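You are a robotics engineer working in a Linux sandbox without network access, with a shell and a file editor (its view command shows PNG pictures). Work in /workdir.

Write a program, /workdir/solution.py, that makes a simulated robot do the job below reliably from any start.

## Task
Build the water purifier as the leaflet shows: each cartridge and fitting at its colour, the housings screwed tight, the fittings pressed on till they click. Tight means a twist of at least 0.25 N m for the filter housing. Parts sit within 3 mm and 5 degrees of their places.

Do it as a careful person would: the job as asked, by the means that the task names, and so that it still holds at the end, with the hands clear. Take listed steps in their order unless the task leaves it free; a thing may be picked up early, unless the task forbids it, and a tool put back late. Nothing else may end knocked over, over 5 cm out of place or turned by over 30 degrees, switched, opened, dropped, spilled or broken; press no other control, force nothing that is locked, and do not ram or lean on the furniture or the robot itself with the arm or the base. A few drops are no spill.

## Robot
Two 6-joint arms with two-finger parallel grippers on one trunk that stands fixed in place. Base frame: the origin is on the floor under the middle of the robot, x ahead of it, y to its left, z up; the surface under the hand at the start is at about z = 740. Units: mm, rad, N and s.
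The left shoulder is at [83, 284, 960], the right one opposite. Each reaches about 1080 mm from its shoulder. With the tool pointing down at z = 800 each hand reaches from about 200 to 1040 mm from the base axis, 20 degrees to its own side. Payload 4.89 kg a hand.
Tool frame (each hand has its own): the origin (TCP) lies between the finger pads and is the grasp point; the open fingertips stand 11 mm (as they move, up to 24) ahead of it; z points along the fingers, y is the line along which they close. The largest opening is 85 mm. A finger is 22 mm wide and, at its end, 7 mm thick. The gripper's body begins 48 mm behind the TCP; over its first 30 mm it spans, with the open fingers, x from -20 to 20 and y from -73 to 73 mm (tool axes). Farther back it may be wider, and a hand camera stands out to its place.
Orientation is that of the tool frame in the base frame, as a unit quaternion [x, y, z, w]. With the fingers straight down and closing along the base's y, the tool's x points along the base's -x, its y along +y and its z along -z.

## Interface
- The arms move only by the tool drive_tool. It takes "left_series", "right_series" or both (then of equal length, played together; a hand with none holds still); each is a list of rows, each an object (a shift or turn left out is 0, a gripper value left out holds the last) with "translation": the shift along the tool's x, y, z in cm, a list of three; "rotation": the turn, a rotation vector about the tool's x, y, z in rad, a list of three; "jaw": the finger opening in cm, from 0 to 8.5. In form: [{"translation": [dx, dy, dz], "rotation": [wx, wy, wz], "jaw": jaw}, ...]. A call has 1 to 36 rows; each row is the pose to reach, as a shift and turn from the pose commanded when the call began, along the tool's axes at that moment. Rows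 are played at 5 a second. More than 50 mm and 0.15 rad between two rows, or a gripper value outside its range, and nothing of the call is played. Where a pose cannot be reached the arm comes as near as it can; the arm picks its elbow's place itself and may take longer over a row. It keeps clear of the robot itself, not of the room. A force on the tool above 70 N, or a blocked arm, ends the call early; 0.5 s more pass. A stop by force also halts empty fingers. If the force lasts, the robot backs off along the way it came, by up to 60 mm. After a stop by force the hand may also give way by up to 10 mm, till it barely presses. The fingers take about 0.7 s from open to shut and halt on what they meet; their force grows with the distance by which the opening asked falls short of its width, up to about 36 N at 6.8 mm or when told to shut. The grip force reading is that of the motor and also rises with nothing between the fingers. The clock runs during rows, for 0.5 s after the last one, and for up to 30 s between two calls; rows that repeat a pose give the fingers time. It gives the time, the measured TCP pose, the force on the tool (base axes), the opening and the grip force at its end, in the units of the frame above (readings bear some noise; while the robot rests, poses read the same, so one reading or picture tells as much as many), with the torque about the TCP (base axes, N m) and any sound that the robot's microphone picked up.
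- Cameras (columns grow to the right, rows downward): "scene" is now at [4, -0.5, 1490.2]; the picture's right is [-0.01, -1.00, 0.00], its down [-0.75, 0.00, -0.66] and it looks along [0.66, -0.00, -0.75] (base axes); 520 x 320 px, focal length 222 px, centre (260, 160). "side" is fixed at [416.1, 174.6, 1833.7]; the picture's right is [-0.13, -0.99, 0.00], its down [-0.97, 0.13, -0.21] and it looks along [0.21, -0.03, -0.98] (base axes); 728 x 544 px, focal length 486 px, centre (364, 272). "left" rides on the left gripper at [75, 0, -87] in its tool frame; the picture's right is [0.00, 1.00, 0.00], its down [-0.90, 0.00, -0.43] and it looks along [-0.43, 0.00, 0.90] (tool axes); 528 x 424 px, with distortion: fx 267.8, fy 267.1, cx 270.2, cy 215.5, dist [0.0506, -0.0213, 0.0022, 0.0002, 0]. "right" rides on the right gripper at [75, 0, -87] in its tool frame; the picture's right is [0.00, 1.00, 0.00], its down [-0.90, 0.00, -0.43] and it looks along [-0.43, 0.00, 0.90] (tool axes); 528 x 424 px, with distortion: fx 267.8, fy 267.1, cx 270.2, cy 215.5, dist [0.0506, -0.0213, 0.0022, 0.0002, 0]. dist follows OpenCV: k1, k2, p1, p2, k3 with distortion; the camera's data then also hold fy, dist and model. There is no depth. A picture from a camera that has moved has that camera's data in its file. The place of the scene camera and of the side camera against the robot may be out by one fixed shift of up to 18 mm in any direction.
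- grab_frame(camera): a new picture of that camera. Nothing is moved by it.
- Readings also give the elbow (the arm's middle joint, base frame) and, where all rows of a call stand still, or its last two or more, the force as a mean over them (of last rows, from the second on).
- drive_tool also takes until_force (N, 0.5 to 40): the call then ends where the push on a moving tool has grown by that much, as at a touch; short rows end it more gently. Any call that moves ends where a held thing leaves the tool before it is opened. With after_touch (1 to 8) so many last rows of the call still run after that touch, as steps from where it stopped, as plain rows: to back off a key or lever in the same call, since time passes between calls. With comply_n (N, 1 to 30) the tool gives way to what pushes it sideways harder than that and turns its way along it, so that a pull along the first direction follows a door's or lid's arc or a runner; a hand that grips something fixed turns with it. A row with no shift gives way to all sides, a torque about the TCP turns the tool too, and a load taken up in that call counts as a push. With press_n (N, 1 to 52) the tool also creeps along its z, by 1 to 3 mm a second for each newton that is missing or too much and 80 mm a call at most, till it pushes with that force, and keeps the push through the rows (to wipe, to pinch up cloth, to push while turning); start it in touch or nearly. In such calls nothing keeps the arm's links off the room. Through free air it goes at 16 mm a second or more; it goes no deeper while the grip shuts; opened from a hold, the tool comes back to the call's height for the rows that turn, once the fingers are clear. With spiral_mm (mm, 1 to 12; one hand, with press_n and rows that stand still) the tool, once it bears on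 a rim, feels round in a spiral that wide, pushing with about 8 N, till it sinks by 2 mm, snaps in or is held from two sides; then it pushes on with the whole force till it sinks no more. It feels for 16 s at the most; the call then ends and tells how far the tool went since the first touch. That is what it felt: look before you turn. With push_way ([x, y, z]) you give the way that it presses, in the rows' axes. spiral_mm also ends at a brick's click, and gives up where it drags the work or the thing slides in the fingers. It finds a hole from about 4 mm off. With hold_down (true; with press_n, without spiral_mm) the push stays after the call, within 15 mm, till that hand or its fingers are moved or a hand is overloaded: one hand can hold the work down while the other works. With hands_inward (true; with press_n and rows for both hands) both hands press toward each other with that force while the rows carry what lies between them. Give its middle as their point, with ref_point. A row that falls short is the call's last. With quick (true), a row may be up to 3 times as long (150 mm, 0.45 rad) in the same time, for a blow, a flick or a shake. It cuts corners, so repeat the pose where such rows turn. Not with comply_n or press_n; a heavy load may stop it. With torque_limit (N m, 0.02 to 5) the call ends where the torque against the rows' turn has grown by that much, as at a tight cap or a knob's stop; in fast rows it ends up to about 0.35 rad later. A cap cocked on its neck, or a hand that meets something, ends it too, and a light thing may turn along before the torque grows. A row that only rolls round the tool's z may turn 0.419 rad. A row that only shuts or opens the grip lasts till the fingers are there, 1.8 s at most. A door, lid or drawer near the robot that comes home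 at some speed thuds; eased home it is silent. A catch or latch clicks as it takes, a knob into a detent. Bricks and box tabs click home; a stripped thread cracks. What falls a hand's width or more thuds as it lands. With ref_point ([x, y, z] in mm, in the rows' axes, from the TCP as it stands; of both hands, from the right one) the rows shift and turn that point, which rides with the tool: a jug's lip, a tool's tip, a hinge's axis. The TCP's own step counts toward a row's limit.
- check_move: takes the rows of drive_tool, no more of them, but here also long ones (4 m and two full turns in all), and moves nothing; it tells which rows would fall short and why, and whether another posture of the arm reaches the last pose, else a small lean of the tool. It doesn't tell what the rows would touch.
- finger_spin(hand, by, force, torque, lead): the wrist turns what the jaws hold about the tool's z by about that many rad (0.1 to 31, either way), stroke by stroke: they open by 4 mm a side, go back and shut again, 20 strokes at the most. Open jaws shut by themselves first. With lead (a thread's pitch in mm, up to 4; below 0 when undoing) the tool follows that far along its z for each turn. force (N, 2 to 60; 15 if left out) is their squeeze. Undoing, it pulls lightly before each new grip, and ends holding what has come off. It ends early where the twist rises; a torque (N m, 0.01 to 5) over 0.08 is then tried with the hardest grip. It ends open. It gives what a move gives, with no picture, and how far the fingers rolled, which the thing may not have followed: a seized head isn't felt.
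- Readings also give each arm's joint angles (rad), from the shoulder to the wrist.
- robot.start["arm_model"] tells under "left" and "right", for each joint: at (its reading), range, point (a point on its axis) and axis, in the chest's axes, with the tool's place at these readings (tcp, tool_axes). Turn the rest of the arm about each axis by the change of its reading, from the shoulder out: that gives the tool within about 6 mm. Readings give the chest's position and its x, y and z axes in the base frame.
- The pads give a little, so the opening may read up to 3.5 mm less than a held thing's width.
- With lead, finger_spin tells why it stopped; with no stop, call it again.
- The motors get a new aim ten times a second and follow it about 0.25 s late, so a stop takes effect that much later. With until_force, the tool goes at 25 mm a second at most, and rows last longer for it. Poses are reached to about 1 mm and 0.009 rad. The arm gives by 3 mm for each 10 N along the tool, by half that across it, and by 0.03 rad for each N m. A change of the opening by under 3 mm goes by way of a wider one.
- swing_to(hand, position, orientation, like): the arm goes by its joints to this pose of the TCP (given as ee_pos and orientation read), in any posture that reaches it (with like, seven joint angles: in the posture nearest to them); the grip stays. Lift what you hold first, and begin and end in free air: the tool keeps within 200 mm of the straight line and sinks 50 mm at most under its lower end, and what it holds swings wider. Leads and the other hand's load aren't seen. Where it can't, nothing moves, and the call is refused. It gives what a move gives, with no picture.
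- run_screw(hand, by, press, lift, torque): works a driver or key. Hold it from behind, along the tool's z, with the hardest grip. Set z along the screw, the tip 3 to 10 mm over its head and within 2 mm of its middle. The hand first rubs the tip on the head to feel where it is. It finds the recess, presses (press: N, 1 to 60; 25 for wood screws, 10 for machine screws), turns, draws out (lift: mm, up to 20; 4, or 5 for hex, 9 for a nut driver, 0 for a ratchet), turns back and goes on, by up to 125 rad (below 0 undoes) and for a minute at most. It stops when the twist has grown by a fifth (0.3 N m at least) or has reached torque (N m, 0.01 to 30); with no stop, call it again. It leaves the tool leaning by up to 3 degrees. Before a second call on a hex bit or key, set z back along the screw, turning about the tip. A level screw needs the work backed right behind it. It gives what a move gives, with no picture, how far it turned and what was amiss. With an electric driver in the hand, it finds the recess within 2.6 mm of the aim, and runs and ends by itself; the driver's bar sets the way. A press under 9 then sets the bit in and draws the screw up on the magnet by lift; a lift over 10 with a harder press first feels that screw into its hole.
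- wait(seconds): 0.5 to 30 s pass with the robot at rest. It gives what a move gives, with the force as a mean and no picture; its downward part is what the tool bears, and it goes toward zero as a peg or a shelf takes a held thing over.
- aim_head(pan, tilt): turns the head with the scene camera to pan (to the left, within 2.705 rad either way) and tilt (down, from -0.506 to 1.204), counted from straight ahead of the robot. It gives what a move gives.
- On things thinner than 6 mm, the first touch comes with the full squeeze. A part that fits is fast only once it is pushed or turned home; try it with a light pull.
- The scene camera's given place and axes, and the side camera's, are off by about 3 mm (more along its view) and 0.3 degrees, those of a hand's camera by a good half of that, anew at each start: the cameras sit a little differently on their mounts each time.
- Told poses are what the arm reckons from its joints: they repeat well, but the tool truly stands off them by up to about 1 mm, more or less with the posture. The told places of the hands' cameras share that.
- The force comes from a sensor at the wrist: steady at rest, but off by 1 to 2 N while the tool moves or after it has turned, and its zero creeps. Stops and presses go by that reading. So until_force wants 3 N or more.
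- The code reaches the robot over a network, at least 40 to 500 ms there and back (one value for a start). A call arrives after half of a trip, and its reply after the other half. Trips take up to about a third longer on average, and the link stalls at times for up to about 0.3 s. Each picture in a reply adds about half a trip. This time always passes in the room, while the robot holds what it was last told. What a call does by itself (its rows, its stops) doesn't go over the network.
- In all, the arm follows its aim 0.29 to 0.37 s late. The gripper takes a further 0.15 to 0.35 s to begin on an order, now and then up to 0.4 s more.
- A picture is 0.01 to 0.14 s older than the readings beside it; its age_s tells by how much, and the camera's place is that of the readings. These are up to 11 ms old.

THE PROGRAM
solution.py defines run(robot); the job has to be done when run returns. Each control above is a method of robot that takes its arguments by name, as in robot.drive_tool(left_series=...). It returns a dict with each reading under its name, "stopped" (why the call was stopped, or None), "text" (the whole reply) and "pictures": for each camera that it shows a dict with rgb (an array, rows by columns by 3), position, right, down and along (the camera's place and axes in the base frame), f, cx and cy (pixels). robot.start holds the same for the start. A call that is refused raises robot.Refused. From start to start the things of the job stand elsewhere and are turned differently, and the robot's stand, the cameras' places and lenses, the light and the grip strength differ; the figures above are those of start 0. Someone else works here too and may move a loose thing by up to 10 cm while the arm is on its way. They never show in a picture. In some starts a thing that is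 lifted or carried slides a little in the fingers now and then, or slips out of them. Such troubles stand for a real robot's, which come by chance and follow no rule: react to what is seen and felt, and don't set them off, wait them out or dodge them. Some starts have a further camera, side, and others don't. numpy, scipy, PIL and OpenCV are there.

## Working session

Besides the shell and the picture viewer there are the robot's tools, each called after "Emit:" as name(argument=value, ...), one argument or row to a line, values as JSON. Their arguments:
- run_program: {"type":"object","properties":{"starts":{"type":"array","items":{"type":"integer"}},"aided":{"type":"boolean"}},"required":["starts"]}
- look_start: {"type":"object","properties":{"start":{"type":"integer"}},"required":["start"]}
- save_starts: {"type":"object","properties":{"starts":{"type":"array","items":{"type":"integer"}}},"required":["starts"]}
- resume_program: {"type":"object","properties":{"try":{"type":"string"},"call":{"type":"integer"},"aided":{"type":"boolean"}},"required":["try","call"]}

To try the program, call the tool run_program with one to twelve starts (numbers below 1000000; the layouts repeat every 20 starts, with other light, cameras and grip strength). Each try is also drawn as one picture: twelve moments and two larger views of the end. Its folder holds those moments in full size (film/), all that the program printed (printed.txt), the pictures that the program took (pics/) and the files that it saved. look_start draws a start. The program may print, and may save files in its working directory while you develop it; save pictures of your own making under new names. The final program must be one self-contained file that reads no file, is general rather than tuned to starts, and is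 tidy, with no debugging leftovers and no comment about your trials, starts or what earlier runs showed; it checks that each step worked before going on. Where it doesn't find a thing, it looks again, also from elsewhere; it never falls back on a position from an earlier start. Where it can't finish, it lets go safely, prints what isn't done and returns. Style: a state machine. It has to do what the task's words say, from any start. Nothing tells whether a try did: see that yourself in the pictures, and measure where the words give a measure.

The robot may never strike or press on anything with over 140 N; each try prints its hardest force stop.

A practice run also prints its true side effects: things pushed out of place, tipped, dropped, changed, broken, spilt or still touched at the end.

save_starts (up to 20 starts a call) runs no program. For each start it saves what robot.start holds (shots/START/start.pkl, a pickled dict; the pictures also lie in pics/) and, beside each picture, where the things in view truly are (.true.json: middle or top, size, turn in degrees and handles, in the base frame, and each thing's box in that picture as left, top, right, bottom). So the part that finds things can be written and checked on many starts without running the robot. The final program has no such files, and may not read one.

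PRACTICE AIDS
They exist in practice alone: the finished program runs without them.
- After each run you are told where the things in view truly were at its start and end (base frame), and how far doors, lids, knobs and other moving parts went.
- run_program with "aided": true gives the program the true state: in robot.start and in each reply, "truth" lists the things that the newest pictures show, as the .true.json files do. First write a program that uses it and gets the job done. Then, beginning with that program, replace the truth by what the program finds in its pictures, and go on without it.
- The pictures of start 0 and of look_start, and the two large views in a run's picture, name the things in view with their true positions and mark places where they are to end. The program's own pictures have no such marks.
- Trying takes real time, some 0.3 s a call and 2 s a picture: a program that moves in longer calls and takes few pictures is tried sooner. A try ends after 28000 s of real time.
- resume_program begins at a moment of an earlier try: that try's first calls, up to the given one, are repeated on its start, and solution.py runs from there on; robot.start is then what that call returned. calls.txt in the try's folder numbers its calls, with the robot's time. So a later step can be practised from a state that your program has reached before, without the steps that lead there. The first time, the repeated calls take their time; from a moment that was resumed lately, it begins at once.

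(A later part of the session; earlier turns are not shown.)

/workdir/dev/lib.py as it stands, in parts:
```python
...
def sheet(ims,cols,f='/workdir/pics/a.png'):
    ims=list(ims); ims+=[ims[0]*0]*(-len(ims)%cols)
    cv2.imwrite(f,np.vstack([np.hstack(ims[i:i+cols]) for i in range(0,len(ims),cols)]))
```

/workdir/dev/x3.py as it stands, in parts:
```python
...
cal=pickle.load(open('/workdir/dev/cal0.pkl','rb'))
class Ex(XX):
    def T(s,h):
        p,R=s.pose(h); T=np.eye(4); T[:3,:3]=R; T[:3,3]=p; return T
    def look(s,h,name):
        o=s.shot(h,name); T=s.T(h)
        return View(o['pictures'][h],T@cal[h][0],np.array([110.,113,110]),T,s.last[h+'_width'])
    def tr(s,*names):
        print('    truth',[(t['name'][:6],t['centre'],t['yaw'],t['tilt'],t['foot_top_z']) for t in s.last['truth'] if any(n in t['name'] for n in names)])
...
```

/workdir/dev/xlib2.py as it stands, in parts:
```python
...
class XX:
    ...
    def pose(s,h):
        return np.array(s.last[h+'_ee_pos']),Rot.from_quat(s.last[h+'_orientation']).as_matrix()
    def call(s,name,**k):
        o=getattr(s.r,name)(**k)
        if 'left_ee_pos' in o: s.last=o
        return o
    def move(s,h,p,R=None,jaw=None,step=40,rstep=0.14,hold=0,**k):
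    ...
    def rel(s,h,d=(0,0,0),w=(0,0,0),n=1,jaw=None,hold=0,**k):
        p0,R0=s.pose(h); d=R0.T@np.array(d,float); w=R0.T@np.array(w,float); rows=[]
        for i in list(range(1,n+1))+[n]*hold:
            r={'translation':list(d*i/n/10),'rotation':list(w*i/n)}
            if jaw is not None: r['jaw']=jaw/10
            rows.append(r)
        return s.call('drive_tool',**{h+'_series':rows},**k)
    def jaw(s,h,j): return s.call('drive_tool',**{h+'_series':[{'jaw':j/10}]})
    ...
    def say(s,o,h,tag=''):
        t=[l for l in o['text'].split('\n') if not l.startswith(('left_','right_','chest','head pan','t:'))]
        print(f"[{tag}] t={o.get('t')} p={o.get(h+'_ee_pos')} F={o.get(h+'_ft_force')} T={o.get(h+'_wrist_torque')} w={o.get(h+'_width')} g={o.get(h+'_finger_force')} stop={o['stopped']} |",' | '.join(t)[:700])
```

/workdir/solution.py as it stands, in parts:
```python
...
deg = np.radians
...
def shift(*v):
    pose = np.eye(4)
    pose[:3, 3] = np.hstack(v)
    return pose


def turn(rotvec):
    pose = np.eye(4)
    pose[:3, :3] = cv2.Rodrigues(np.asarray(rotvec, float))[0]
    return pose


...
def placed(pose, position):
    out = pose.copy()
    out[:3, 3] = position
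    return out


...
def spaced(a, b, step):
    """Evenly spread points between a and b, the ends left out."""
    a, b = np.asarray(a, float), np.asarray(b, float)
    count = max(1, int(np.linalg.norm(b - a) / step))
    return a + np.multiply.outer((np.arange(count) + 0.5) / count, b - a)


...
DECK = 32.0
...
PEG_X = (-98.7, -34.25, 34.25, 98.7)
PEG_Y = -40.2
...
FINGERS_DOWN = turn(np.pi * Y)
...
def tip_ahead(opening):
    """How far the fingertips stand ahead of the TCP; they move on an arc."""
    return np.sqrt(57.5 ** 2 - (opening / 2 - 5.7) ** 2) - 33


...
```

```bash
cd /workdir; cat runs/004*/printed.txt; tail -3 runs/004*/calls.txt
```

```text
ring at [582.72 250.28 752.7 ] 0.8615471423278127
[hover] t=8.4 p=[583.0, 250.8, 791.7] F=[-0.7, 0.0, 0.1] T=[0.02, -0.09, 0.0] w=73.2 g=0.0 stop=None | left joints allow a turn about the tool's z of: [2.967, -2.967]
[down] t=9.7 p=[582.7, 249.6, 769.5] F=[0.4, -0.2, 0.5] T=[0.04, 0.05, 0.0] w=73.2 g=0.1 stop=None | left joints allow a turn about the tool's z of: [3.142, -2.967]
   want [582.72 250.28 769.64]
[shut] t=11.7 p=[582.5, 249.5, 769.6] F=[0.0, 0.0, 0.2] T=[-0.01, 0.01, 0.0] w=58.8 g=20.6 stop=None | left joints allow a turn about the tool's z of: [3.142, -2.967]
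    truth [('sealin', [583.0, 430.0, 754.0], -90.0, 0, [753.0, 756.0]), ('sealin', [583.0, 340.0, 754.0], -90.0, 0, [753.0, 756.0]), ('sealin', [583.0, 249.0, 755.0], -90.0, 1, [753.0, 757.0])]
[lift] t=13.1 p=[582.4, 249.7, 788.7] F=[-0.1, -0.3, -1.0] T=[0.05, -0.02, 0.0] w=58.8 g=20.6 stop=None | left joints allow a turn about the tool's z of: [3.142, -2.967]
    truth [('sealin', [583.0, 430.0, 754.0], -90.0, 0, [753.0, 756.0]), ('sealin', [583.0, 340.0, 754.0], -90.0, 0, [753.0, 756.0]), ('sealin', [583.0, 249.0, 774.0], -90.0, 1, [772.0, 776.0])]
  base [-0.06 -0.16  0.  ] 0.8558436037569107
  inhand [ 1.16 -0.12  0.  ] [0. 0.] 0.82
  inhand [ 1.19 -0.19  0.01] [0. 0.] 0.82
  inhand [ 0.19 -0.02  1.51] [ 0.63 -0.06] 0.89
  inhand [ 0.25 -0.06  1.36] [0.77 1.06] 0.93
[fine] t=19.8 p=[700.4, 41.0, 817.9] F=[-1.0, -0.5, 0.3] T=[0.06, -0.13, 0.0] w=58.8 g=20.9 stop=None | left joints allow a turn about the tool's z of: [3.316, -2.793]
   want [700.05  40.69 788.66]
    truth [('sealin', [583.0, 430.0, 754.0], -90.0, 0, [753.0, 756.0]), ('sealin', [583.0, 340.0, 754.0], -90.0, 0, [753.0, 756.0]), ('sealin', [701.0, 41.0, 803.0], -96.0, 1, [801.0, 805.0])]
STOP stopped in row 17 (left hand): the force on the tool changed by as much as was asked; the commanded pose now lies on the row's line, as far along as the tool got
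[insert] t=23.7 p=[699.2, 40.8, 793.0] F=[0.6, 0.3, -0.3] T=[-0.02, 0.12, -0.01] w=58.8 g=20.9 stop=stopped in row 17 (left hand): the force on the tool changed by as much as was asked; the commanded pose now lies on the row's line, as far along as the tool got | left joints allow a turn about the tool's z of: [3.316, -2.793] | stopped in row 17 (left hand): the force on the tool changed by as much as was asked; the commanded pose now lies on the row's line, as far along as the tool got
    truth [('purifi', [670.0, 44.0, 768.0], -96.0, 0, [740.0, 797.0]), ('sealin', [583.0, 430.0, 754.0], -90.0, 0, [753.0, 756.0]), ('sealin', [583.0, 340.0, 754.0], -90.0, 0, [753.0, 756.0]), ('sealin', [700.0, 41.0, 779.0], -96.0, 10, [772.0, 786.0])]
[open] t=25.1 p=[700.4, 40.7, 793.3] F=[1.0, 0.2, -0.5] T=[-0.03, 0.13, -0.01] w=70.0 g=0.0 stop=None | left joints allow a turn about the tool's z of: [3.316, -2.793]
    truth [('sealin', [583.0, 430.0, 754.0], -90.0, 0, [753.0, 756.0]), ('sealin', [583.0, 340.0, 754.0], -90.0, 0, [753.0, 756.0]), ('sealin', [699.0, 41.0, 773.0], -96.0, 0, [772.0, 775.0])]
carb at [ 702.19 -194.73  744.1 ] 0.8748719891417394
[hover] t=38.6 p=[702.5, -194.3, 869.9] F=[0.2, -0.1, 0.8] T=[-0.01, 0.01, 0.01] w=53.2 g=0.0 stop=None | right joints allow a turn about the tool's z of: [2.793, -3.142]
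[down] t=40.2 p=[702.2, -195.1, 827.6] F=[-0.7, 0.2, 1.4] T=[-0.05, -0.13, 0.01] w=53.2 g=0.1 stop=None | right joints allow a turn about the tool's z of: [2.793, -3.142]
   want [ 702.19 -194.73  827.52]
[shut] t=42.4 p=[702.1, -195.1, 827.7] F=[-0.5, 0.3, 4.0] T=[-0.04, -0.04, 0.01] w=39.1 g=35.2 stop=None | right joints allow a turn about the tool's z of: [2.793, -3.142]
    truth [('carbon', [702.0, -195.0, 789.0], -66.0, 0, [744.0, 834.0])]
[lift] t=43.8 p=[701.8, -194.9, 847.4] F=[-0.3, 0.4, -1.0] T=[-0.07, -0.05, -0.01] w=39.1 g=35.0 stop=None | right joints allow a turn about the tool's z of: [2.793, -3.142]
    truth [('carbon', [702.0, -195.0, 809.0], -66.0, 0, [763.0, 854.0])]
  base [-0.17  0.01  0.  ] 0.8333476142852341
  inhand [ 0.06 -0.01  0.  ] [0. 0.] 0.82
  inhand [ 0.12  0.27 -0.  ] [0. 0.] 0.86
  inhand [-0.43  0.05  1.05] [-0.56  0.06] 0.86
  inhand [-0.38  0.36  1.05] [-0.58 -0.07] 0.89
[fine] t=50.5 p=[699.8, 41.2, 887.8] F=[0.4, 0.6, 0.3] T=[-0.09, 0.06, 0.01] w=39.1 g=34.8 stop=None | right joints allow a turn about the tool's z of: [2.443, -3.491]
   want [699.87  40.42 867.5 ]
    truth [('carbon', [700.0, 41.0, 849.0], -72.0, 1, [804.0, 894.0])]
STOP stopped in row 13 (right hand): the force on the tool changed by as much as was asked; the commanded pose now lies on the row's line, as far along as the tool got
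[insert] t=54.0 p=[700.1, 40.5, 867.9] F=[0.5, 0.9, 0.3] T=[-0.13, 0.05, 0.0] w=39.1 g=35.7 stop=stopped in row 13 (right hand): the force on the tool changed by as much as was asked; the commanded pose now lies on the row's line, as far along as the tool got | right joints allow a turn about the tool's z of: [2.443, -3.491] | stopped in row 13 (right hand): the force on the tool changed by as much as was asked; the commanded pose now lies on the row's line, as far along as the tool got
    truth [('purifi', [670.0, 44.0, 768.0], -96.0, 0, [740.0, 797.0]), ('carbon', [701.0, 40.0, 829.0], -72.0, 0, [784.0, 874.0])]
[press] t=56.3 p=[700.2, 40.7, 867.7] F=[-4.1, -2.1, 20.7] T=[-0.14, 0.09, 0.02] w=39.1 g=35.0 stop=None | right joints allow a turn about the tool's z of: [2.443, -3.491]
    truth [('carbon', [701.0, 41.0, 829.0], -72.0, 0, [784.0, 874.0])]
[open] t=58.5 p=[700.2, 40.7, 867.7] F=[0.2, 0.3, -0.2] T=[-0.03, 0.03, -0.01] w=60.0 g=0.1 stop=None | right joints allow a turn about the tool's z of: [2.443, -3.491]
    truth [('carbon', [701.0, 41.0, 829.0], -73.0, 0, [784.0, 874.0])]
bung at [527.46  37.28 739.7 ] 0.9429965367637646
[hover] t=72.2 p=[527.7, 37.6, 795.7] F=[1.1, -0.5, -0.1] T=[0.07, 0.15, 0.0] w=38.4 g=0.1 stop=None | left joints allow a turn about the tool's z of: [3.491, -2.443]
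[down] t=73.4 p=[527.9, 36.8, 774.8] F=[0.7, -0.8, -0.4] T=[0.12, 0.09, 0.01] w=38.4 g=0.1 stop=None | left joints allow a turn about the tool's z of: [3.491, -2.443]
   want [527.46  37.28 775.25]
[shut] t=75.7 p=[527.9, 36.9, 774.7] F=[0.6, -0.7, -0.4] T=[0.1, 0.07, 0.0] w=23.6 g=34.9 stop=None | left joints allow a turn about the tool's z of: [3.491, -2.443]
    truth [('top bu', [492.0, 265.0, 750.0], -3.0, 0, [740.0, 760.0]), ('top bu', [528.0, 37.0, 750.0], -106.0, 1, [740.0, 760.0]), ('top bu', [821.0, 55.0, 750.0], 159.0, 0, [740.0, 760.0])]
[lift] t=77.0 p=[527.9, 36.9, 794.9] F=[0.6, -0.2, -1.0] T=[0.04, 0.08, -0.01] w=23.6 g=34.6 stop=None | left joints allow a turn about the tool's z of: [3.491, -2.443]
    truth [('top bu', [492.0, 265.0, 750.0], -3.0, 0, [740.0, 760.0]), ('top bu', [528.0, 37.0, 771.0], -106.0, 1, [760.0, 781.0]), ('top bu', [821.0, 55.0, 750.0], 159.0, 0, [740.0, 760.0])]
  base [-0.38 -0.19  0.  ] 0.8211986503170777
  inhand [-0.02  0.   -0.  ] [0. 0.] 0.65
  inhand [-0.03 -0.11  0.  ] [0. 0.] 0.66
  inhand [-4.37  0.45  4.29] [ 5.54 -0.56] 0.73
  inhand [-4.4   0.75  4.36] [ 5.5  -1.13] 0.74
[fine] t=83.0 p=[700.0, 40.7, 915.4] F=[0.8, 0.0, -0.1] T=[0.02, 0.12, -0.01] w=23.6 g=35.6 stop=None | left joints allow a turn about the tool's z of: [3.316, -2.793]
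   want [700.05  40.69 899.27]
    truth [('top bu', [492.0, 265.0, 750.0], -3.0, 0, [740.0, 760.0]), ('top bu', [700.0, 41.0, 891.0], -112.0, 1, [881.0, 901.0]), ('top bu', [821.0, 55.0, 750.0], 159.0, 0, [740.0, 760.0])]
STOP stopped in row 11 (left hand): the force on the tool changed by as much as was asked; the commanded pose now lies on the row's line, as far along as the tool got
[insert] t=86.1 p=[700.2, 40.5, 898.6] F=[0.6, 0.0, 0.3] T=[0.01, 0.07, 0.0] w=23.6 g=35.2 stop=stopped in row 11 (left hand): the force on the tool changed by as much as was asked; the commanded pose now lies on the row's line, as far along as the tool got | left joints allow a turn about the tool's z of: [3.316, -2.793] | stopped in row 11 (left hand): the force on the tool changed by as much as was asked; the commanded pose now lies on the row's line, as far along as the tool got
    truth [('purifi', [670.0, 44.0, 768.0], -96.0, 0, [740.0, 797.0]), ('top bu', [492.0, 265.0, 750.0], -3.0, 0, [740.0, 760.0]), ('top bu', [700.0, 40.0, 874.0], -112.0, 1, [864.0, 884.0]), ('top bu', [821.0, 55.0, 750.0], 159.0, 0, [740.0, 760.0])]
[press] t=88.5 p=[700.7, 40.3, 898.4] F=[-3.8, 1.8, 19.5] T=[0.12, 0.09, 0.02] w=23.6 g=34.6 stop=None | left joints allow a turn about the tool's z of: [3.316, -2.793]
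    truth [('top bu', [492.0, 265.0, 750.0], -3.0, 0, [740.0, 760.0]), ('top bu', [700.0, 40.0, 874.0], -112.0, 0, [864.0, 884.0]), ('top bu', [821.0, 55.0, 750.0], 159.0, 0, [740.0, 760.0])]
[open] t=90.5 p=[700.6, 40.3, 898.4] F=[0.1, 0.1, -0.4] T=[-0.02, 0.0, 0.01] w=60.4 g=0.1 stop=None | left joints allow a turn about the tool's z of: [3.316, -2.793]
    truth [('top bu', [492.0, 265.0, 750.0], -3.0, 0, [740.0, 760.0]), ('carbon', [701.0, 40.0, 829.0], -72.0, 0, [784.0, 874.0]), ('top bu', [700.0, 40.0, 874.0], -112.0, 0, [864.0, 884.0]), ('top bu', [821.0, 55.0, 750.0], 159.0, 0, [740.0, 760.0])]
hous at [762.51 314.86 743.7 ] 0.6066664275719009
[hover] t=99.3 p=[762.3, 314.6, 893.7] F=[0.2, 0.1, 0.1] T=[-0.01, 0.02, 0.02] w=72.5 g=0.1 stop=None | left joints allow a turn about the tool's z of: [2.967, -2.967]
[down] t=100.9 p=[762.3, 314.3, 850.8] F=[0.1, -0.6, -0.5] T=[0.09, 0.0, 0.01] w=72.5 g=0.1 stop=None | left joints allow a turn about the tool's z of: [2.967, -2.967]
   want [762.51 314.86 850.27]
[shut] t=103.0 p=[762.2, 314.6, 851.0] F=[0.1, 0.6, -0.7] T=[-0.08, 0.02, 0.01] w=58.0 g=35.7 stop=None | left joints allow a turn about the tool's z of: [2.967, -2.967]
    truth [('filter', [746.0, 429.0, 801.0], 162.0, 0, [744.0, 859.0]), ('filter', [894.0, 392.0, 797.0], -177.0, 0, [740.0, 855.0]), ('filter', [763.0, 315.0, 802.0], 135.0, 0, [744.0, 859.0])]
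[lift] t=104.4 p=[762.2, 314.8, 870.2] F=[0.2, -0.9, -2.0] T=[0.12, 0.04, 0.01] w=58.0 g=35.3 stop=None | left joints allow a turn about the tool's z of: [2.967, -2.967]
    truth [('filter', [746.0, 429.0, 801.0], 162.0, 0, [744.0, 859.0]), ('filter', [894.0, 392.0, 797.0], -177.0, 0, [740.0, 855.0]), ('filter', [763.0, 315.0, 821.0], 135.0, 0, [763.0, 878.0])]
  base [-0.4  -0.06  0.  ] 0.8314407563941723
  inhand [ 0.02 -0.   -0.  ] [0. 0.] 0.53
  inhand [ 0.01 -0.37 -0.  ] [0. 0.] 0.55
  inhand [ 0.56 -0.06  0.09] [-0.36  0.04] 0.54
  inhand [ 0.2  -0.7   0.12] [-0.2   0.27] 0.57
[fine] t=110.9 p=[700.2, 40.6, 996.2] F=[0.1, 0.1, -1.0] T=[-0.01, 0.02, 0.0] w=58.0 g=35.0 stop=None | left joints allow a turn about the tool's z of: [3.316, -2.793]
   want [700.05  40.69 921.28]
    truth [('filter', [746.0, 429.0, 801.0], 162.0, 0, [744.0, 859.0]), ('filter', [894.0, 392.0, 797.0], -177.0, 0, [740.0, 855.0]), ('filter', [701.0, 40.0, 947.0], 129.0, 0, [889.0, 1004.0])]
[insert] t=120.8 p=[700.1, 41.2, 915.9] F=[0.1, -0.6, -1.5] T=[0.07, 0.02, 0.01] w=58.0 g=34.8 stop=None | left joints allow a turn about the tool's z of: [3.316, -2.793]
    truth [('purifi', [670.0, 44.0, 768.0], -96.0, 0, [740.0, 797.0]), ('filter', [746.0, 429.0, 801.0], 162.0, 0, [744.0, 859.0]), ('filter', [894.0, 392.0, 797.0], -177.0, 0, [740.0, 855.0]), ('filter', [701.0, 41.0, 867.0], 129.0, 0, [809.0, 925.0])]
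[down] t=124.5 p=[699.4, 40.9, 890.3] F=[-0.5, -0.3, 0.4] T=[0.06, 0.02, 0.0] w=58.0 g=35.3 stop=stopped in row 15 (left hand): the force on the tool changed by as much as was asked; the commanded pose now lies on the row's line, as far along as the tool got | left joints allow a turn about the tool's z of: [3.316, -2.793] | stopped in row 15 (left hand): the force on the tool changed by as much as was asked; the commanded pose now lies on the row's line, as far along as the tool got
    truth [('filter', [746.0, 429.0, 801.0], 162.0, 0, [744.0, 859.0]), ('filter', [894.0, 392.0, 797.0], -177.0, 0, [740.0, 855.0]), ('filter', [700.0, 41.0, 841.0], 129.0, 0, [783.0, 898.0])]
73 120.8 s drive_tool
74 124.5 s drive_tool
75 124.6 s grab_frame
```

```bash
cd /workdir/dev; ls -l --time-style=full-iso ../runs/004*/{solution.py,ring_a.png,ring_b.png,ring_c.png,hous_c.png} | awk '{print $7,$9}'; python3 - <<'E'
from lib import *
d='/workdir/runs/004_start0/'
sheet([cv2.resize(np.clip(cv2.imread(d+n+'.png')[::-1,::-1][20:320,108:408]*1.3,0,255).astype(np.uint8),(480,480),interpolation=cv2.INTER_CUBIC) for n in 'ring_b carb_b bung_b hous_b ring_c carb_c bung_c hous_c'.split()],4)
E
cat >> x3.py <<'E'
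_log=open('log.txt','w',buffering=1)
def print(*a):
    _log.write(' '.join(map(str,a)).replace("; the commanded pose now lies on the row's line, as far along as the tool got",'').replace("joints allow a turn about the tool's z of",'')+'\n')
E
cat > x3b.py <<'E'
def run(robot):
    x=Ex(robot); h='left'; x.call('wait',seconds=.5)
    x.say(x.rel(h,w=[0,0,2.4],n=8),h,'back'); x.tr('hous')
    for k in range(3):
        o=x.rel(h,w=[0,0,-5.2],n=18,press_n=6,torque_limit=0.2); x.say(o,h,'turn'); x.tr('hous','base'); print(x.last['left_joint angles'])
        if o['stopped']: break
        x.jaw(h,70); x.say(x.rel(h,w=[0,0,5.2],n=14),h,'back'); x.say(x.jaw(h,50),h,'shut')
    for k in range(8):
        o=x.rel(h,w=[0,0,-.03],n=1,hold=2); x.say(o,h,'step'); x.tr('hous','base'); print(x.last['left_joint angles'])
    x.look(h,'end')
E
cat ../src/[0-9]*.py xlib2.py x3.py x3b.py > ../solution.py
```

```text
22:36:25.773771325 ../runs/004_start0/hous_c.png
22:33:12.817779990 ../runs/004_start0/ring_a.png
22:33:33.893779044 ../runs/004_start0/ring_b.png
22:33:48.481778389 ../runs/004_start0/ring_c.png
22:33:03.727470937 ../runs/004_start0/solution.py
```

View /workdir/pics/a.png

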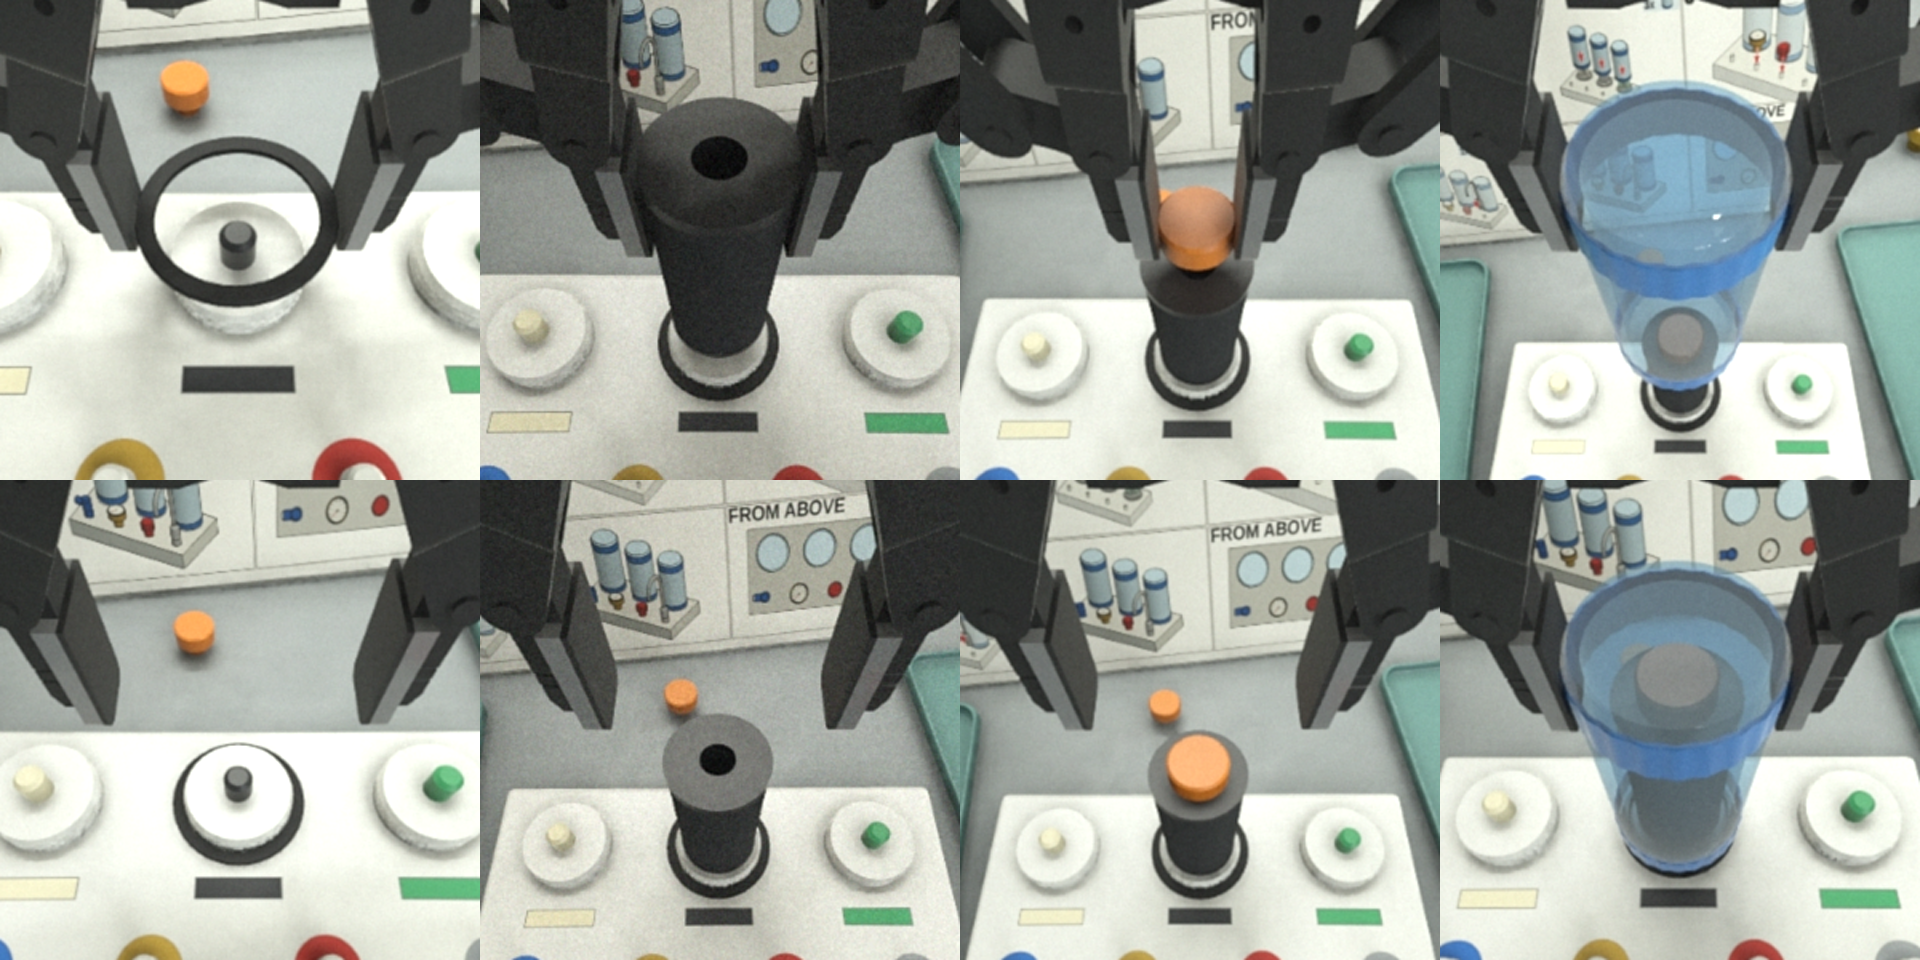

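Emit:
resume_program(
  try="004_start0",
  call=74,
  aided=true,
)

```text
start 0: the program ran to its end; ended at 178 s after 23 calls; force stops 0; side effects: wf housing2 is still touched; picture: runs/005_start0/film.png
truly, at the start (base frame, mm): purifier base middle [670.0, 44.0, 768.0], turned -96.0 degrees; sealing ring middle [583.0, 430.0, 754.0], turned -90.0 degrees; sediment cartridge middle [678.0, -341.0, 789.0], turned -142.0 degrees; top bung middle [492.0, 265.0, 750.0], turned -3.0 degrees; sealing ring middle [583.0, 340.0, 754.0], turned -90.0 degrees; carbon cartridge middle [702.0, -194.0, 789.0], turned -66.0 degrees; top bung middle [528.0, 37.0, 750.0], turned -106.0 degrees; sealing ring middle [583.0, 250.0, 754.0], turned -90.0 degrees; membrane cartridge middle [810.0, -284.0, 789.0], turned 77.0 degrees; top bung middle [821.0, 55.0, 750.0], turned 159.0 degrees; filter housing middle [746.0, 429.0, 801.0], turned 162.0 degrees; filter housing middle [894.0, 392.0, 797.0], turned -177.0 degrees; filter housing middle [763.0, 315.0, 801.0], turned 135.0 degrees; inlet elbow middle [568.0, -206.0, 760.0], turned -131.0 degrees; pressure gauge middle [940.0, -232.0, 754.0], turned 48.0 degrees; tap knob middle [552.0, -56.0, 753.0], turned 41.0 degrees
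truly, at the end (base frame, mm): purifier base middle [676.0, 30.0, 768.0], turned -63.0 degrees; sealing ring middle [583.0, 430.0, 754.0], turned -90.0 degrees; sediment cartridge middle [681.0, -348.0, 789.0], turned -142.0 degrees; top bung middle [492.0, 265.0, 750.0], turned -3.0 degrees; sealing ring middle [583.0, 340.0, 754.0], turned -90.0 degrees; carbon cartridge middle [703.0, 43.0, 829.0], turned -40.0 degrees; top bung middle [703.0, 43.0, 874.0], turned -78.0 degrees; sealing ring middle [702.0, 44.0, 773.0], turned -62.0 degrees; membrane cartridge middle [814.0, -293.0, 789.0], turned 75.0 degrees; top bung middle [821.0, 55.0, 750.0], turned 159.0 degrees; filter housing middle [746.0, 429.0, 801.0], turned 162.0 degrees; filter housing middle [894.0, 392.0, 797.0], turned -177.0 degrees; filter housing middle [703.0, 44.0, 834.0], turned -19.0 degrees; inlet elbow middle [573.0, -211.0, 760.0], turned -132.0 degrees; pressure gauge middle [940.0, -232.0, 754.0], turned 48.0 degrees; tap knob middle [552.0, -56.0, 753.0], turned 41.0 degrees
```

```bash
cd /workdir; cat runs/005*/log.txt | sed "s/('filter', \[746[^)]*), ('filter', \[894[^)]*), //"
```

```text
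[back] t=128.0 p=[698.3, 40.5, 889.5] F=[-4.5, -2.2, -0.7] T=[0.53, 0.19, -0.67] w=57.1 g=32.6 stop=None | left : [5.585, -0.349]
    truth [('filter', [702.0, 35.0, 841.0], 167.0, 0, [783.0, 898.0])]
[turn] t=134.0 p=[697.5, 43.2, 887.1] F=[-12.1, 11.0, 4.0] T=[-0.48, -0.52, -0.01] w=57.1 g=32.4 stop=None | left : [0.524, -5.585]
    truth [('purifi', [677.0, 31.0, 769.0], -62.0, 0, [740.0, 797.0]), ('filter', [704.0, 45.0, 839.0], -130.0, 0, [781.0, 896.0])]
[0.351, 0.691, 0.0, 1.293, 1.979, 1.566, -2.539]
[back] t=139.8 p=[699.2, 41.0, 885.7] F=[1.2, -3.1, 0.7] T=[0.53, 0.25, 0.1] w=70.3 g=0.1 stop=None | left : [5.585, -0.349]
[shut] t=142.1 p=[703.3, 44.3, 888.2] F=[9.1, 3.0, 2.8] T=[0.85, 0.05, 0.15] w=57.1 g=34.9 stop=None | left : [5.585, -0.349]
[turn] t=146.4 p=[703.1, 44.2, 885.7] F=[7.8, 10.0, 4.7] T=[-0.39, -0.45, -0.08] w=57.1 g=34.8 stop=None | left : [0.524, -5.585]
    truth [('purifi', [677.0, 30.0, 769.0], -63.0, 0, [740.0, 797.0]), ('filter', [703.0, 44.0, 836.0], -68.0, 0, [779.0, 894.0])]
[0.349, 0.698, 0.0, 1.285, 1.986, 1.574, -2.548]
[back] t=151.8 p=[699.5, 40.7, 882.7] F=[1.2, -3.1, 0.4] T=[0.52, 0.24, 0.08] w=70.8 g=0.1 stop=None | left : [5.585, -0.349]
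[shut] t=154.1 p=[703.3, 44.3, 885.4] F=[11.0, 3.6, 4.9] T=[0.74, 0.18, 0.05] w=58.0 g=35.4 stop=None | left : [5.585, -0.349]
[turn] t=158.9 p=[703.4, 44.6, 882.7] F=[7.6, 9.9, 5.9] T=[-0.22, -0.35, -0.08] w=58.0 g=35.7 stop=None | left : [0.524, -5.585]
    truth [('purifi', [676.0, 30.0, 768.0], -63.0, 0, [740.0, 797.0]), ('filter', [703.0, 44.0, 834.0], -5.0, 0, [776.0, 891.0])]
[0.347, 0.702, 0.0, 1.288, 1.993, 1.571, -2.545]
[back] t=164.7 p=[699.6, 41.4, 879.8] F=[0.9, -3.5, -0.1] T=[0.59, 0.21, 0.09] w=70.0 g=0.1 stop=None | left : [5.585, -0.349]
[shut] t=166.8 p=[702.9, 44.1, 882.2] F=[7.7, 4.2, 2.8] T=[0.56, 0.05, 0.05] w=58.0 g=34.9 stop=None | left : [5.585, -0.349]
[step] t=168.2 p=[702.9, 44.1, 882.1] F=[7.5, 3.9, 3.4] T=[0.71, -0.02, 0.07] w=58.0 g=35.0 stop=None | left : [5.585, -0.349]
    truth [('purifi', [676.0, 30.0, 768.0], -63.0, 0, [740.0, 797.0]), ('filter', [703.0, 44.0, 834.0], -7.0, 0, [776.0, 891.0])]
[0.347, 0.703, 0.0, 1.288, 1.99, 1.569, 2.618]
[step] t=169.6 p=[702.9, 44.1, 882.1] F=[7.9, 3.4, 3.7] T=[0.79, 0.13, 0.11] w=58.0 g=34.8 stop=None | left : [5.585, -0.349]
    truth [('purifi', [676.0, 30.0, 768.0], -63.0, 0, [740.0, 797.0]), ('filter', [703.0, 44.0, 834.0], -9.0, 0, [776.0, 891.0])]
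[0.347, 0.703, 0.0, 1.288, 1.99, 1.569, 2.592]
[step] t=171.0 p=[702.9, 44.1, 882.1] F=[8.3, 3.6, 3.0] T=[0.59, 0.14, 0.14] w=58.0 g=35.4 stop=None | left : [5.585, -0.349]
    truth [('purifi', [676.0, 30.0, 769.0], -63.0, 0, [740.0, 797.0]), ('filter', [703.0, 44.0, 834.0], -11.0, 0, [776.0, 891.0])]
[0.347, 0.703, 0.0, 1.286, 1.988, 1.569, 2.56]
[step] t=172.4 p=[702.9, 44.1, 882.1] F=[8.4, 3.9, 3.5] T=[0.8, 0.08, 0.13] w=58.0 g=35.3 stop=None | left : [5.585, -0.524]
    truth [('purifi', [676.0, 30.0, 768.0], -63.0, 0, [740.0, 797.0]), ('filter', [703.0, 44.0, 834.0], -13.0, 0, [776.0, 891.0])]
[0.347, 0.703, 0.0, 1.286, 1.988, 1.569, 2.529]
[step] t=173.8 p=[702.9, 44.1, 882.1] F=[8.0, 3.8, 4.2] T=[0.84, 0.05, 0.12] w=58.0 g=35.1 stop=None | left : [5.411, -0.524]
    truth [('purifi', [676.0, 30.0, 768.0], -63.0, 0, [740.0, 797.0]), ('filter', [703.0, 44.0, 834.0], -14.0, 0, [776.0, 891.0])]
[0.347, 0.703, 0.0, 1.286, 1.988, 1.569, 2.501]
[step] t=175.1 p=[702.8, 44.1, 882.1] F=[7.6, 3.2, 3.9] T=[0.91, 0.01, 0.07] w=58.0 g=34.9 stop=None | left : [5.411, -0.524]
    truth [('purifi', [676.0, 30.0, 768.0], -63.0, 0, [740.0, 797.0]), ('filter', [703.0, 44.0, 834.0], -16.0, 0, [776.0, 891.0])]
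[0.347, 0.703, 0.0, 1.288, 1.99, 1.569, 2.473]
[step] t=176.6 p=[702.8, 44.0, 882.1] F=[8.3, 3.9, 3.3] T=[0.58, 0.12, 0.13] w=58.0 g=35.5 stop=None | left : [5.411, -0.524]
    truth [('purifi', [676.0, 30.0, 769.0], -63.0, 0, [740.0, 797.0]), ('filter', [703.0, 44.0, 834.0], -18.0, 0, [776.0, 891.0])]
[0.347, 0.703, 0.0, 1.286, 1.988, 1.571, 2.44]
[step] t=178.0 p=[702.8, 44.0, 882.0] F=[8.2, 3.6, 2.9] T=[0.78, 0.05, 0.08] w=58.0 g=35.4 stop=None | left : [5.411, -0.524]
    truth [('purifi', [676.0, 30.0, 768.0], -63.0, 0, [740.0, 797.0]), ('filter', [703.0, 44.0, 834.0], -19.0, 0, [776.0, 891.0])]
[0.347, 0.703, 0.0, 1.286, 1.988, 1.569, 2.41]
```

```bash
cd /workdir/dev; cat > x3b.py <<'E'
def run(robot):
    x=Ex(robot); h='left'; x.call('wait',seconds=.5); t0=time.time()
    o=x.call('finger_spin',hand=h,by=16,force=15,lead=3); x.say(o,h,'spin'); x.tr('hous','base'); print(x.last['left_joint angles'],time.time()-t0)
    j=x.last['left_joint angles'][6]
    x.say(x.rel(h,w=[0,0,2-j],n=14),h,'back'); x.say(x.jaw(h,50),h,'shut')
    o=x.rel(h,d=[0,0,-2],w=[0,0,-4],n=36,torque_limit=0.15); x.say(o,h,'turn'); x.tr('hous','base'); print(x.last['left_joint angles'],time.time()-t0)
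    for k in range(10):
        o=x.rel(h,w=[0,0,-.04],n=1,hold=2); x.say(o,h,'step'); x.tr('hous','base'); print(x.last['left_joint angles'][6])
    print(time.time()-t0)
E
cat ../src/[0-9]*.py xlib2.py x3.py x3b.py > ../solution.py
```

```text
(no output)
```

Emit:
resume_program(
  try="004_start0",
  call=74,
  aided=true,
)

```text
start 0: the program ran to its end; ended at 217 s after 15 calls; force stops 0; side effects: wf housing2 is still touched; picture: runs/006_start0/film.png
truly, at the start (base frame, mm): purifier base middle [670.0, 44.0, 768.0], turned -96.0 degrees; sealing ring middle [583.0, 430.0, 754.0], turned -90.0 degrees; sediment cartridge middle [678.0, -341.0, 789.0], turned -142.0 degrees; top bung middle [492.0, 265.0, 750.0], turned -3.0 degrees; sealing ring middle [583.0, 340.0, 754.0], turned -90.0 degrees; carbon cartridge middle [702.0, -194.0, 789.0], turned -66.0 degrees; top bung middle [528.0, 37.0, 750.0], turned -106.0 degrees; sealing ring middle [583.0, 250.0, 754.0], turned -90.0 degrees; membrane cartridge middle [810.0, -284.0, 789.0], turned 77.0 degrees; top bung middle [821.0, 55.0, 750.0], turned 159.0 degrees; filter housing middle [746.0, 429.0, 801.0], turned 162.0 degrees; filter housing middle [894.0, 392.0, 797.0], turned -177.0 degrees; filter housing middle [763.0, 315.0, 801.0], turned 135.0 degrees; inlet elbow middle [568.0, -206.0, 760.0], turned -131.0 degrees; pressure gauge middle [940.0, -232.0, 754.0], turned 48.0 degrees; tap knob middle [552.0, -56.0, 753.0], turned 41.0 degrees
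truly, at the end (base frame, mm): purifier base middle [669.0, 45.0, 768.0], turned -97.0 degrees; sealing ring middle [583.0, 430.0, 754.0], turned -90.0 degrees; sediment cartridge middle [678.0, -341.0, 789.0], turned -142.0 degrees; top bung middle [492.0, 265.0, 750.0], turned -3.0 degrees; sealing ring middle [583.0, 340.0, 754.0], turned -90.0 degrees; carbon cartridge middle [700.0, 41.0, 829.0], turned -74.0 degrees; top bung middle [699.0, 40.0, 874.0], turned -113.0 degrees; sealing ring middle [698.0, 41.0, 773.0], turned -98.0 degrees; membrane cartridge middle [810.0, -284.0, 789.0], turned 76.0 degrees; top bung middle [821.0, 55.0, 750.0], turned 159.0 degrees; filter housing middle [746.0, 429.0, 801.0], turned 162.0 degrees; filter housing middle [894.0, 392.0, 797.0], turned -177.0 degrees; filter housing middle [699.0, 41.0, 832.0], turned 115.0 degrees; inlet elbow middle [568.0, -206.0, 760.0], turned -131.0 degrees; pressure gauge middle [940.0, -232.0, 754.0], turned 48.0 degrees; tap knob middle [552.0, -56.0, 753.0], turned 41.0 degrees
```

```bash
cd /workdir; cat runs/006*/log.txt | sed "s/('filter', \[746[^)]*), ('filter', \[894[^)]*), //"
```

```text
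[spin] t=191.4 p=[699.6, 41.2, 883.3] F=[-0.1, 0.4, -0.2] T=[-0.07, -0.02, -0.03] w=72.0 g=0.0 stop=None | fingers rolled: 16.005 | strokes: 7
    truth [('purifi', [670.0, 44.0, 768.0], -96.0, 0, [740.0, 797.0]), ('filter', [700.0, 41.0, 834.0], -68.0, 0, [776.0, 891.0])]
[0.351, 0.695, 0.0, 1.3, 2.002, 1.566, -0.044] 110.9277994632721
[back] t=195.1 p=[700.2, 40.9, 883.4] F=[1.0, -2.8, -0.5] T=[0.48, 0.21, 0.08] w=72.0 g=0.0 stop=None | left : [5.061, -1.047]
[shut] t=197.2 p=[700.0, 40.8, 883.5] F=[-0.4, -2.4, 0.1] T=[0.4, -0.42, 0.13] w=57.6 g=35.1 stop=None | left : [5.061, -1.047]
[turn] t=203.5 p=[700.1, 40.2, 882.3] F=[-2.5, 4.7, -0.3] T=[-0.85, -0.54, -0.63] w=57.1 g=34.8 stop=stopped in row 29 (left hand): the torque grew by the amount asked; the commanded pose is now the measured one | left : [2.094, -3.84] | stopped in row 29 (left hand): the torque grew by the amount asked; the commanded pose is now the measured one
    truth [('purifi', [670.0, 44.0, 768.0], -96.0, 0, [740.0, 797.0]), ('filter', [700.0, 41.0, 832.0], 120.0, 0, [775.0, 890.0])]
[0.353, 0.7, 0.0, 1.293, 1.997, 1.564, -0.941] 142.07943987846375
[step] t=204.8 p=[699.6, 40.3, 882.3] F=[-3.6, 4.1, 0.2] T=[-0.8, -1.14, 0.56] w=57.1 g=33.1 stop=None | left : [2.094, -4.014]
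    truth [('purifi', [670.0, 44.0, 769.0], -96.0, 0, [740.0, 797.0]), ('filter', [699.0, 40.0, 832.0], 119.0, 0, [775.0, 890.0])]
-0.939
[step] t=206.2 p=[699.6, 40.1, 882.3] F=[-4.6, 3.4, -0.2] T=[-0.73, -0.89, 0.86] w=57.1 g=34.0 stop=None | left : [1.92, -4.014]
    truth [('purifi', [670.0, 44.0, 769.0], -97.0, 0, [740.0, 797.0]), ('filter', [699.0, 40.0, 832.0], 118.0, 0, [775.0, 890.0])]
-0.969
[step] t=207.6 p=[699.6, 39.9, 882.0] F=[-5.5, 0.8, -0.4] T=[-0.77, -0.47, 0.8] w=57.6 g=34.3 stop=None | left : [1.92, -4.014]
    truth [('purifi', [669.0, 44.0, 769.0], -97.0, 0, [740.0, 797.0]), ('filter', [699.0, 40.0, 832.0], 117.0, 0, [775.0, 890.0])]
-1.009
[step] t=209.0 p=[699.5, 39.7, 882.0] F=[-6.0, 1.3, -0.4] T=[-0.83, -0.54, 0.83] w=57.6 g=34.9 stop=None | left : [1.92, -4.014]
    truth [('purifi', [669.0, 44.0, 768.0], -97.0, 0, [740.0, 797.0]), ('filter', [699.0, 41.0, 832.0], 117.0, 0, [775.0, 890.0])]
-1.049
[step] t=210.4 p=[699.5, 39.4, 881.9] F=[-5.0, 0.5, -0.3] T=[-0.74, -0.37, 0.75] w=58.0 g=36.1 stop=None | left : [1.92, -4.189]
    truth [('purifi', [669.0, 45.0, 768.0], -97.0, 0, [740.0, 797.0]), ('filter', [699.0, 41.0, 832.0], 116.0, 0, [775.0, 890.0])]
-1.091
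[step] t=211.8 p=[699.4, 39.4, 881.9] F=[-8.7, 0.8, 1.1] T=[-0.7, -0.74, 0.73] w=58.0 g=35.7 stop=None | left : [1.745, -4.189]
    truth [('purifi', [669.0, 45.0, 769.0], -97.0, 0, [740.0, 797.0]), ('filter', [699.0, 41.0, 832.0], 116.0, 0, [775.0, 890.0])]
-1.134
[step] t=213.1 p=[699.3, 39.7, 881.9] F=[-6.4, 2.1, -0.1] T=[-0.8, -0.86, 0.59] w=58.0 g=35.5 stop=None | left : [1.745, -4.189]
    truth [('purifi', [669.0, 45.0, 769.0], -97.0, 0, [740.0, 797.0]), ('filter', [699.0, 41.0, 832.0], 116.0, 0, [775.0, 890.0])]
-1.176
[step] t=214.5 p=[699.2, 39.9, 881.9] F=[-5.2, 2.6, -0.6] T=[-0.9, -0.07, 0.47] w=58.0 g=35.6 stop=None | left : [1.745, -4.189]
    truth [('purifi', [669.0, 45.0, 768.0], -97.0, 0, [740.0, 797.0]), ('filter', [699.0, 41.0, 832.0], 116.0, 0, [775.0, 890.0])]
-1.22
[step] t=215.9 p=[699.1, 39.7, 881.9] F=[-7.3, 1.5, -0.2] T=[-0.81, -0.66, 0.58] w=57.6 g=34.7 stop=None | left : [1.745, -4.189]
    truth [('purifi', [669.0, 45.0, 769.0], -97.0, 0, [740.0, 797.0]), ('filter', [699.0, 41.0, 832.0], 116.0, 0, [775.0, 890.0])]
-1.262
[step] t=217.3 p=[699.1, 40.5, 882.2] F=[-8.3, 4.3, 1.1] T=[-0.8, -0.59, 0.4] w=57.6 g=34.7 stop=None | left : [1.745, -4.363]
    truth [('purifi', [669.0, 45.0, 768.0], -97.0, 0, [740.0, 797.0]), ('filter', [699.0, 41.0, 832.0], 115.0, 0, [775.0, 890.0])]
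-1.3
179.79189705848694
```

```bash
cd /workdir/dev; cat > x3c.py <<'E'
def spoutline(h0,h1,R,drop):
    a=np.linspace(0,np.pi,34)
    return np.vstack([spaced((0,0,h0),(0,0,h1),3),np.stack([0*a,-R+R*np.cos(a),h1+R*np.sin(a)],1),spaced((0,-2*R,h1),(0,-2*R,h1-drop),3)])
def go(x,h,T,**k): return x.move(h,T[:3,3],T[:3,:3],**k)
def fitting(x,h,name,P,G,wid,i,tn):
    B=cal[h][1]; Q=B@shift(PEG_X[i],PEG_Y,DECK)
    p,_=x.pose(h); x.move(h,[p[0],p[1],960]); T=P@G
    go(x,h,placed(T,[T[0,3],T[1,3],960]),jaw=wid+16); go(x,h,shift(0,0,30)@T); x.say(go(x,h,T,step=12),h,name+' down'); print('  want',T[:3,3])
    x.say(x.jaw(h,0),h,'shut'); x.tr(tn)
    x.say(go(x,h,shift(0,0,25)@T,step=8),h,'lift'); x.tr(tn)
    go(x,h,shift(0,0,150)@T); T=Q@G; go(x,h,shift(0,0,120)@T); x.say(go(x,h,shift(0,0,30)@T),h,'hover'); x.look(h,name+'_b')
    x.say(go(x,h,shift(0,0,20)@T,step=5),h,'fine'); print('  want',T[:3,3])
    x.say(go(x,h,shift(0,0,-3)@T,step=2,until_force=6),h,'insert'); x.tr(tn)
    for f in (12,20,30,40):
        o=x.rel(h,n=6,press_n=f); x.say(o,h,f'press{f}'); x.tr(tn)
        if 'click' in o['text']: print(o['text'],list(o)); break
    x.say(x.jaw(h,wid+16),h,'open'); x.rel(h,[0,0,80],n=4); x.jaw(h,85); x.tr(tn); x.look(h,name+'_c')
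def run(robot):
    x=Ex(robot); h='right'
    def G(zt,w,yaw,dx=0,dy=0): return shift(dx,dy,zt+tip_ahead(w))@turn(deg(yaw)*Z)@FINGERS_DOWN
    fitting(x,h,'knob',shift(552,-56.8,740.1)@turn(deg(-96)*Z),G(11,27,90),27,2,'knob')
    fitting(x,h,'elbow',shift(563.9,-211.3,744.1)@turn(deg(-130.5)*Z),G(13,32,90,-7),32,0,'elbow')
    fitting(x,h,'spout',shift(699.9,-290.3,744.1)@turn(deg(-90)*Z),G(76,8,90,0,-4),8,3,'spout')
    fitting(x,h,'gauge',shift(940,-232,740.1)@turn(deg(-96)*Z),G(13,34,90),34,1,'gauge')
E
cat ../src/[0-9]*.py xlib2.py x3.py x3c.py > ../solution.py
```

```text
(no output)
```

Emit:
run_program(
  starts=[0],
  aided=true,
)

```text
start 0: the program ran to its end; ended at 136 s after 80 calls; force stops 0; side effects: none; picture: runs/007_start0/film.png
truly, at the start (base frame, mm): purifier base middle [670.0, 44.0, 768.0], turned -96.0 degrees; sealing ring middle [583.0, 430.0, 754.0], turned -90.0 degrees; sediment cartridge middle [678.0, -341.0, 789.0], turned -142.0 degrees; top bung middle [492.0, 265.0, 750.0], turned -3.0 degrees; sealing ring middle [583.0, 340.0, 754.0], turned -90.0 degrees; carbon cartridge middle [702.0, -194.0, 789.0], turned -66.0 degrees; top bung middle [528.0, 37.0, 750.0], turned -106.0 degrees; sealing ring middle [583.0, 250.0, 754.0], turned -90.0 degrees; membrane cartridge middle [810.0, -284.0, 789.0], turned 77.0 degrees; top bung middle [821.0, 55.0, 750.0], turned 159.0 degrees; filter housing middle [746.0, 429.0, 801.0], turned 162.0 degrees; filter housing middle [894.0, 392.0, 797.0], turned -177.0 degrees; filter housing middle [763.0, 315.0, 801.0], turned 135.0 degrees; inlet elbow middle [568.0, -206.0, 760.0], turned -131.0 degrees; pressure gauge middle [940.0, -232.0, 754.0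], turned 48.0 degrees; tap knob middle [552.0, -56.0, 753.0], turned 41.0 degrees
truly, at the end (base frame, mm): purifier base middle [670.0, 44.0, 768.0], turned -96.0 degrees; sealing ring middle [583.0, 430.0, 754.0], turned -90.0 degrees; sediment cartridge middle [678.0, -341.0, 789.0], turned -142.0 degrees; top bung middle [492.0, 265.0, 750.0], turned -3.0 degrees; sealing ring middle [583.0, 340.0, 754.0], turned -90.0 degrees; carbon cartridge middle [702.0, -194.0, 789.0], turned -66.0 degrees; top bung middle [528.0, 37.0, 750.0], turned -106.0 degrees; sealing ring middle [583.0, 250.0, 754.0], turned -90.0 degrees; membrane cartridge middle [810.0, -284.0, 789.0], turned 76.0 degrees; top bung middle [821.0, 55.0, 750.0], turned 159.0 degrees; filter housing middle [746.0, 429.0, 801.0], turned 162.0 degrees; filter housing middle [894.0, 392.0, 797.0], turned -177.0 degrees; filter housing middle [763.0, 315.0, 801.0], turned 135.0 degrees; inlet elbow middle [641.0, 152.0, 789.0], turned -96.0 degrees; pressure gauge middle [970.0, -182.0, 754.0], turned 31.0 degrees; tap knob middle [626.0, 14.0, 786.0], turned 41.0 degrees
```

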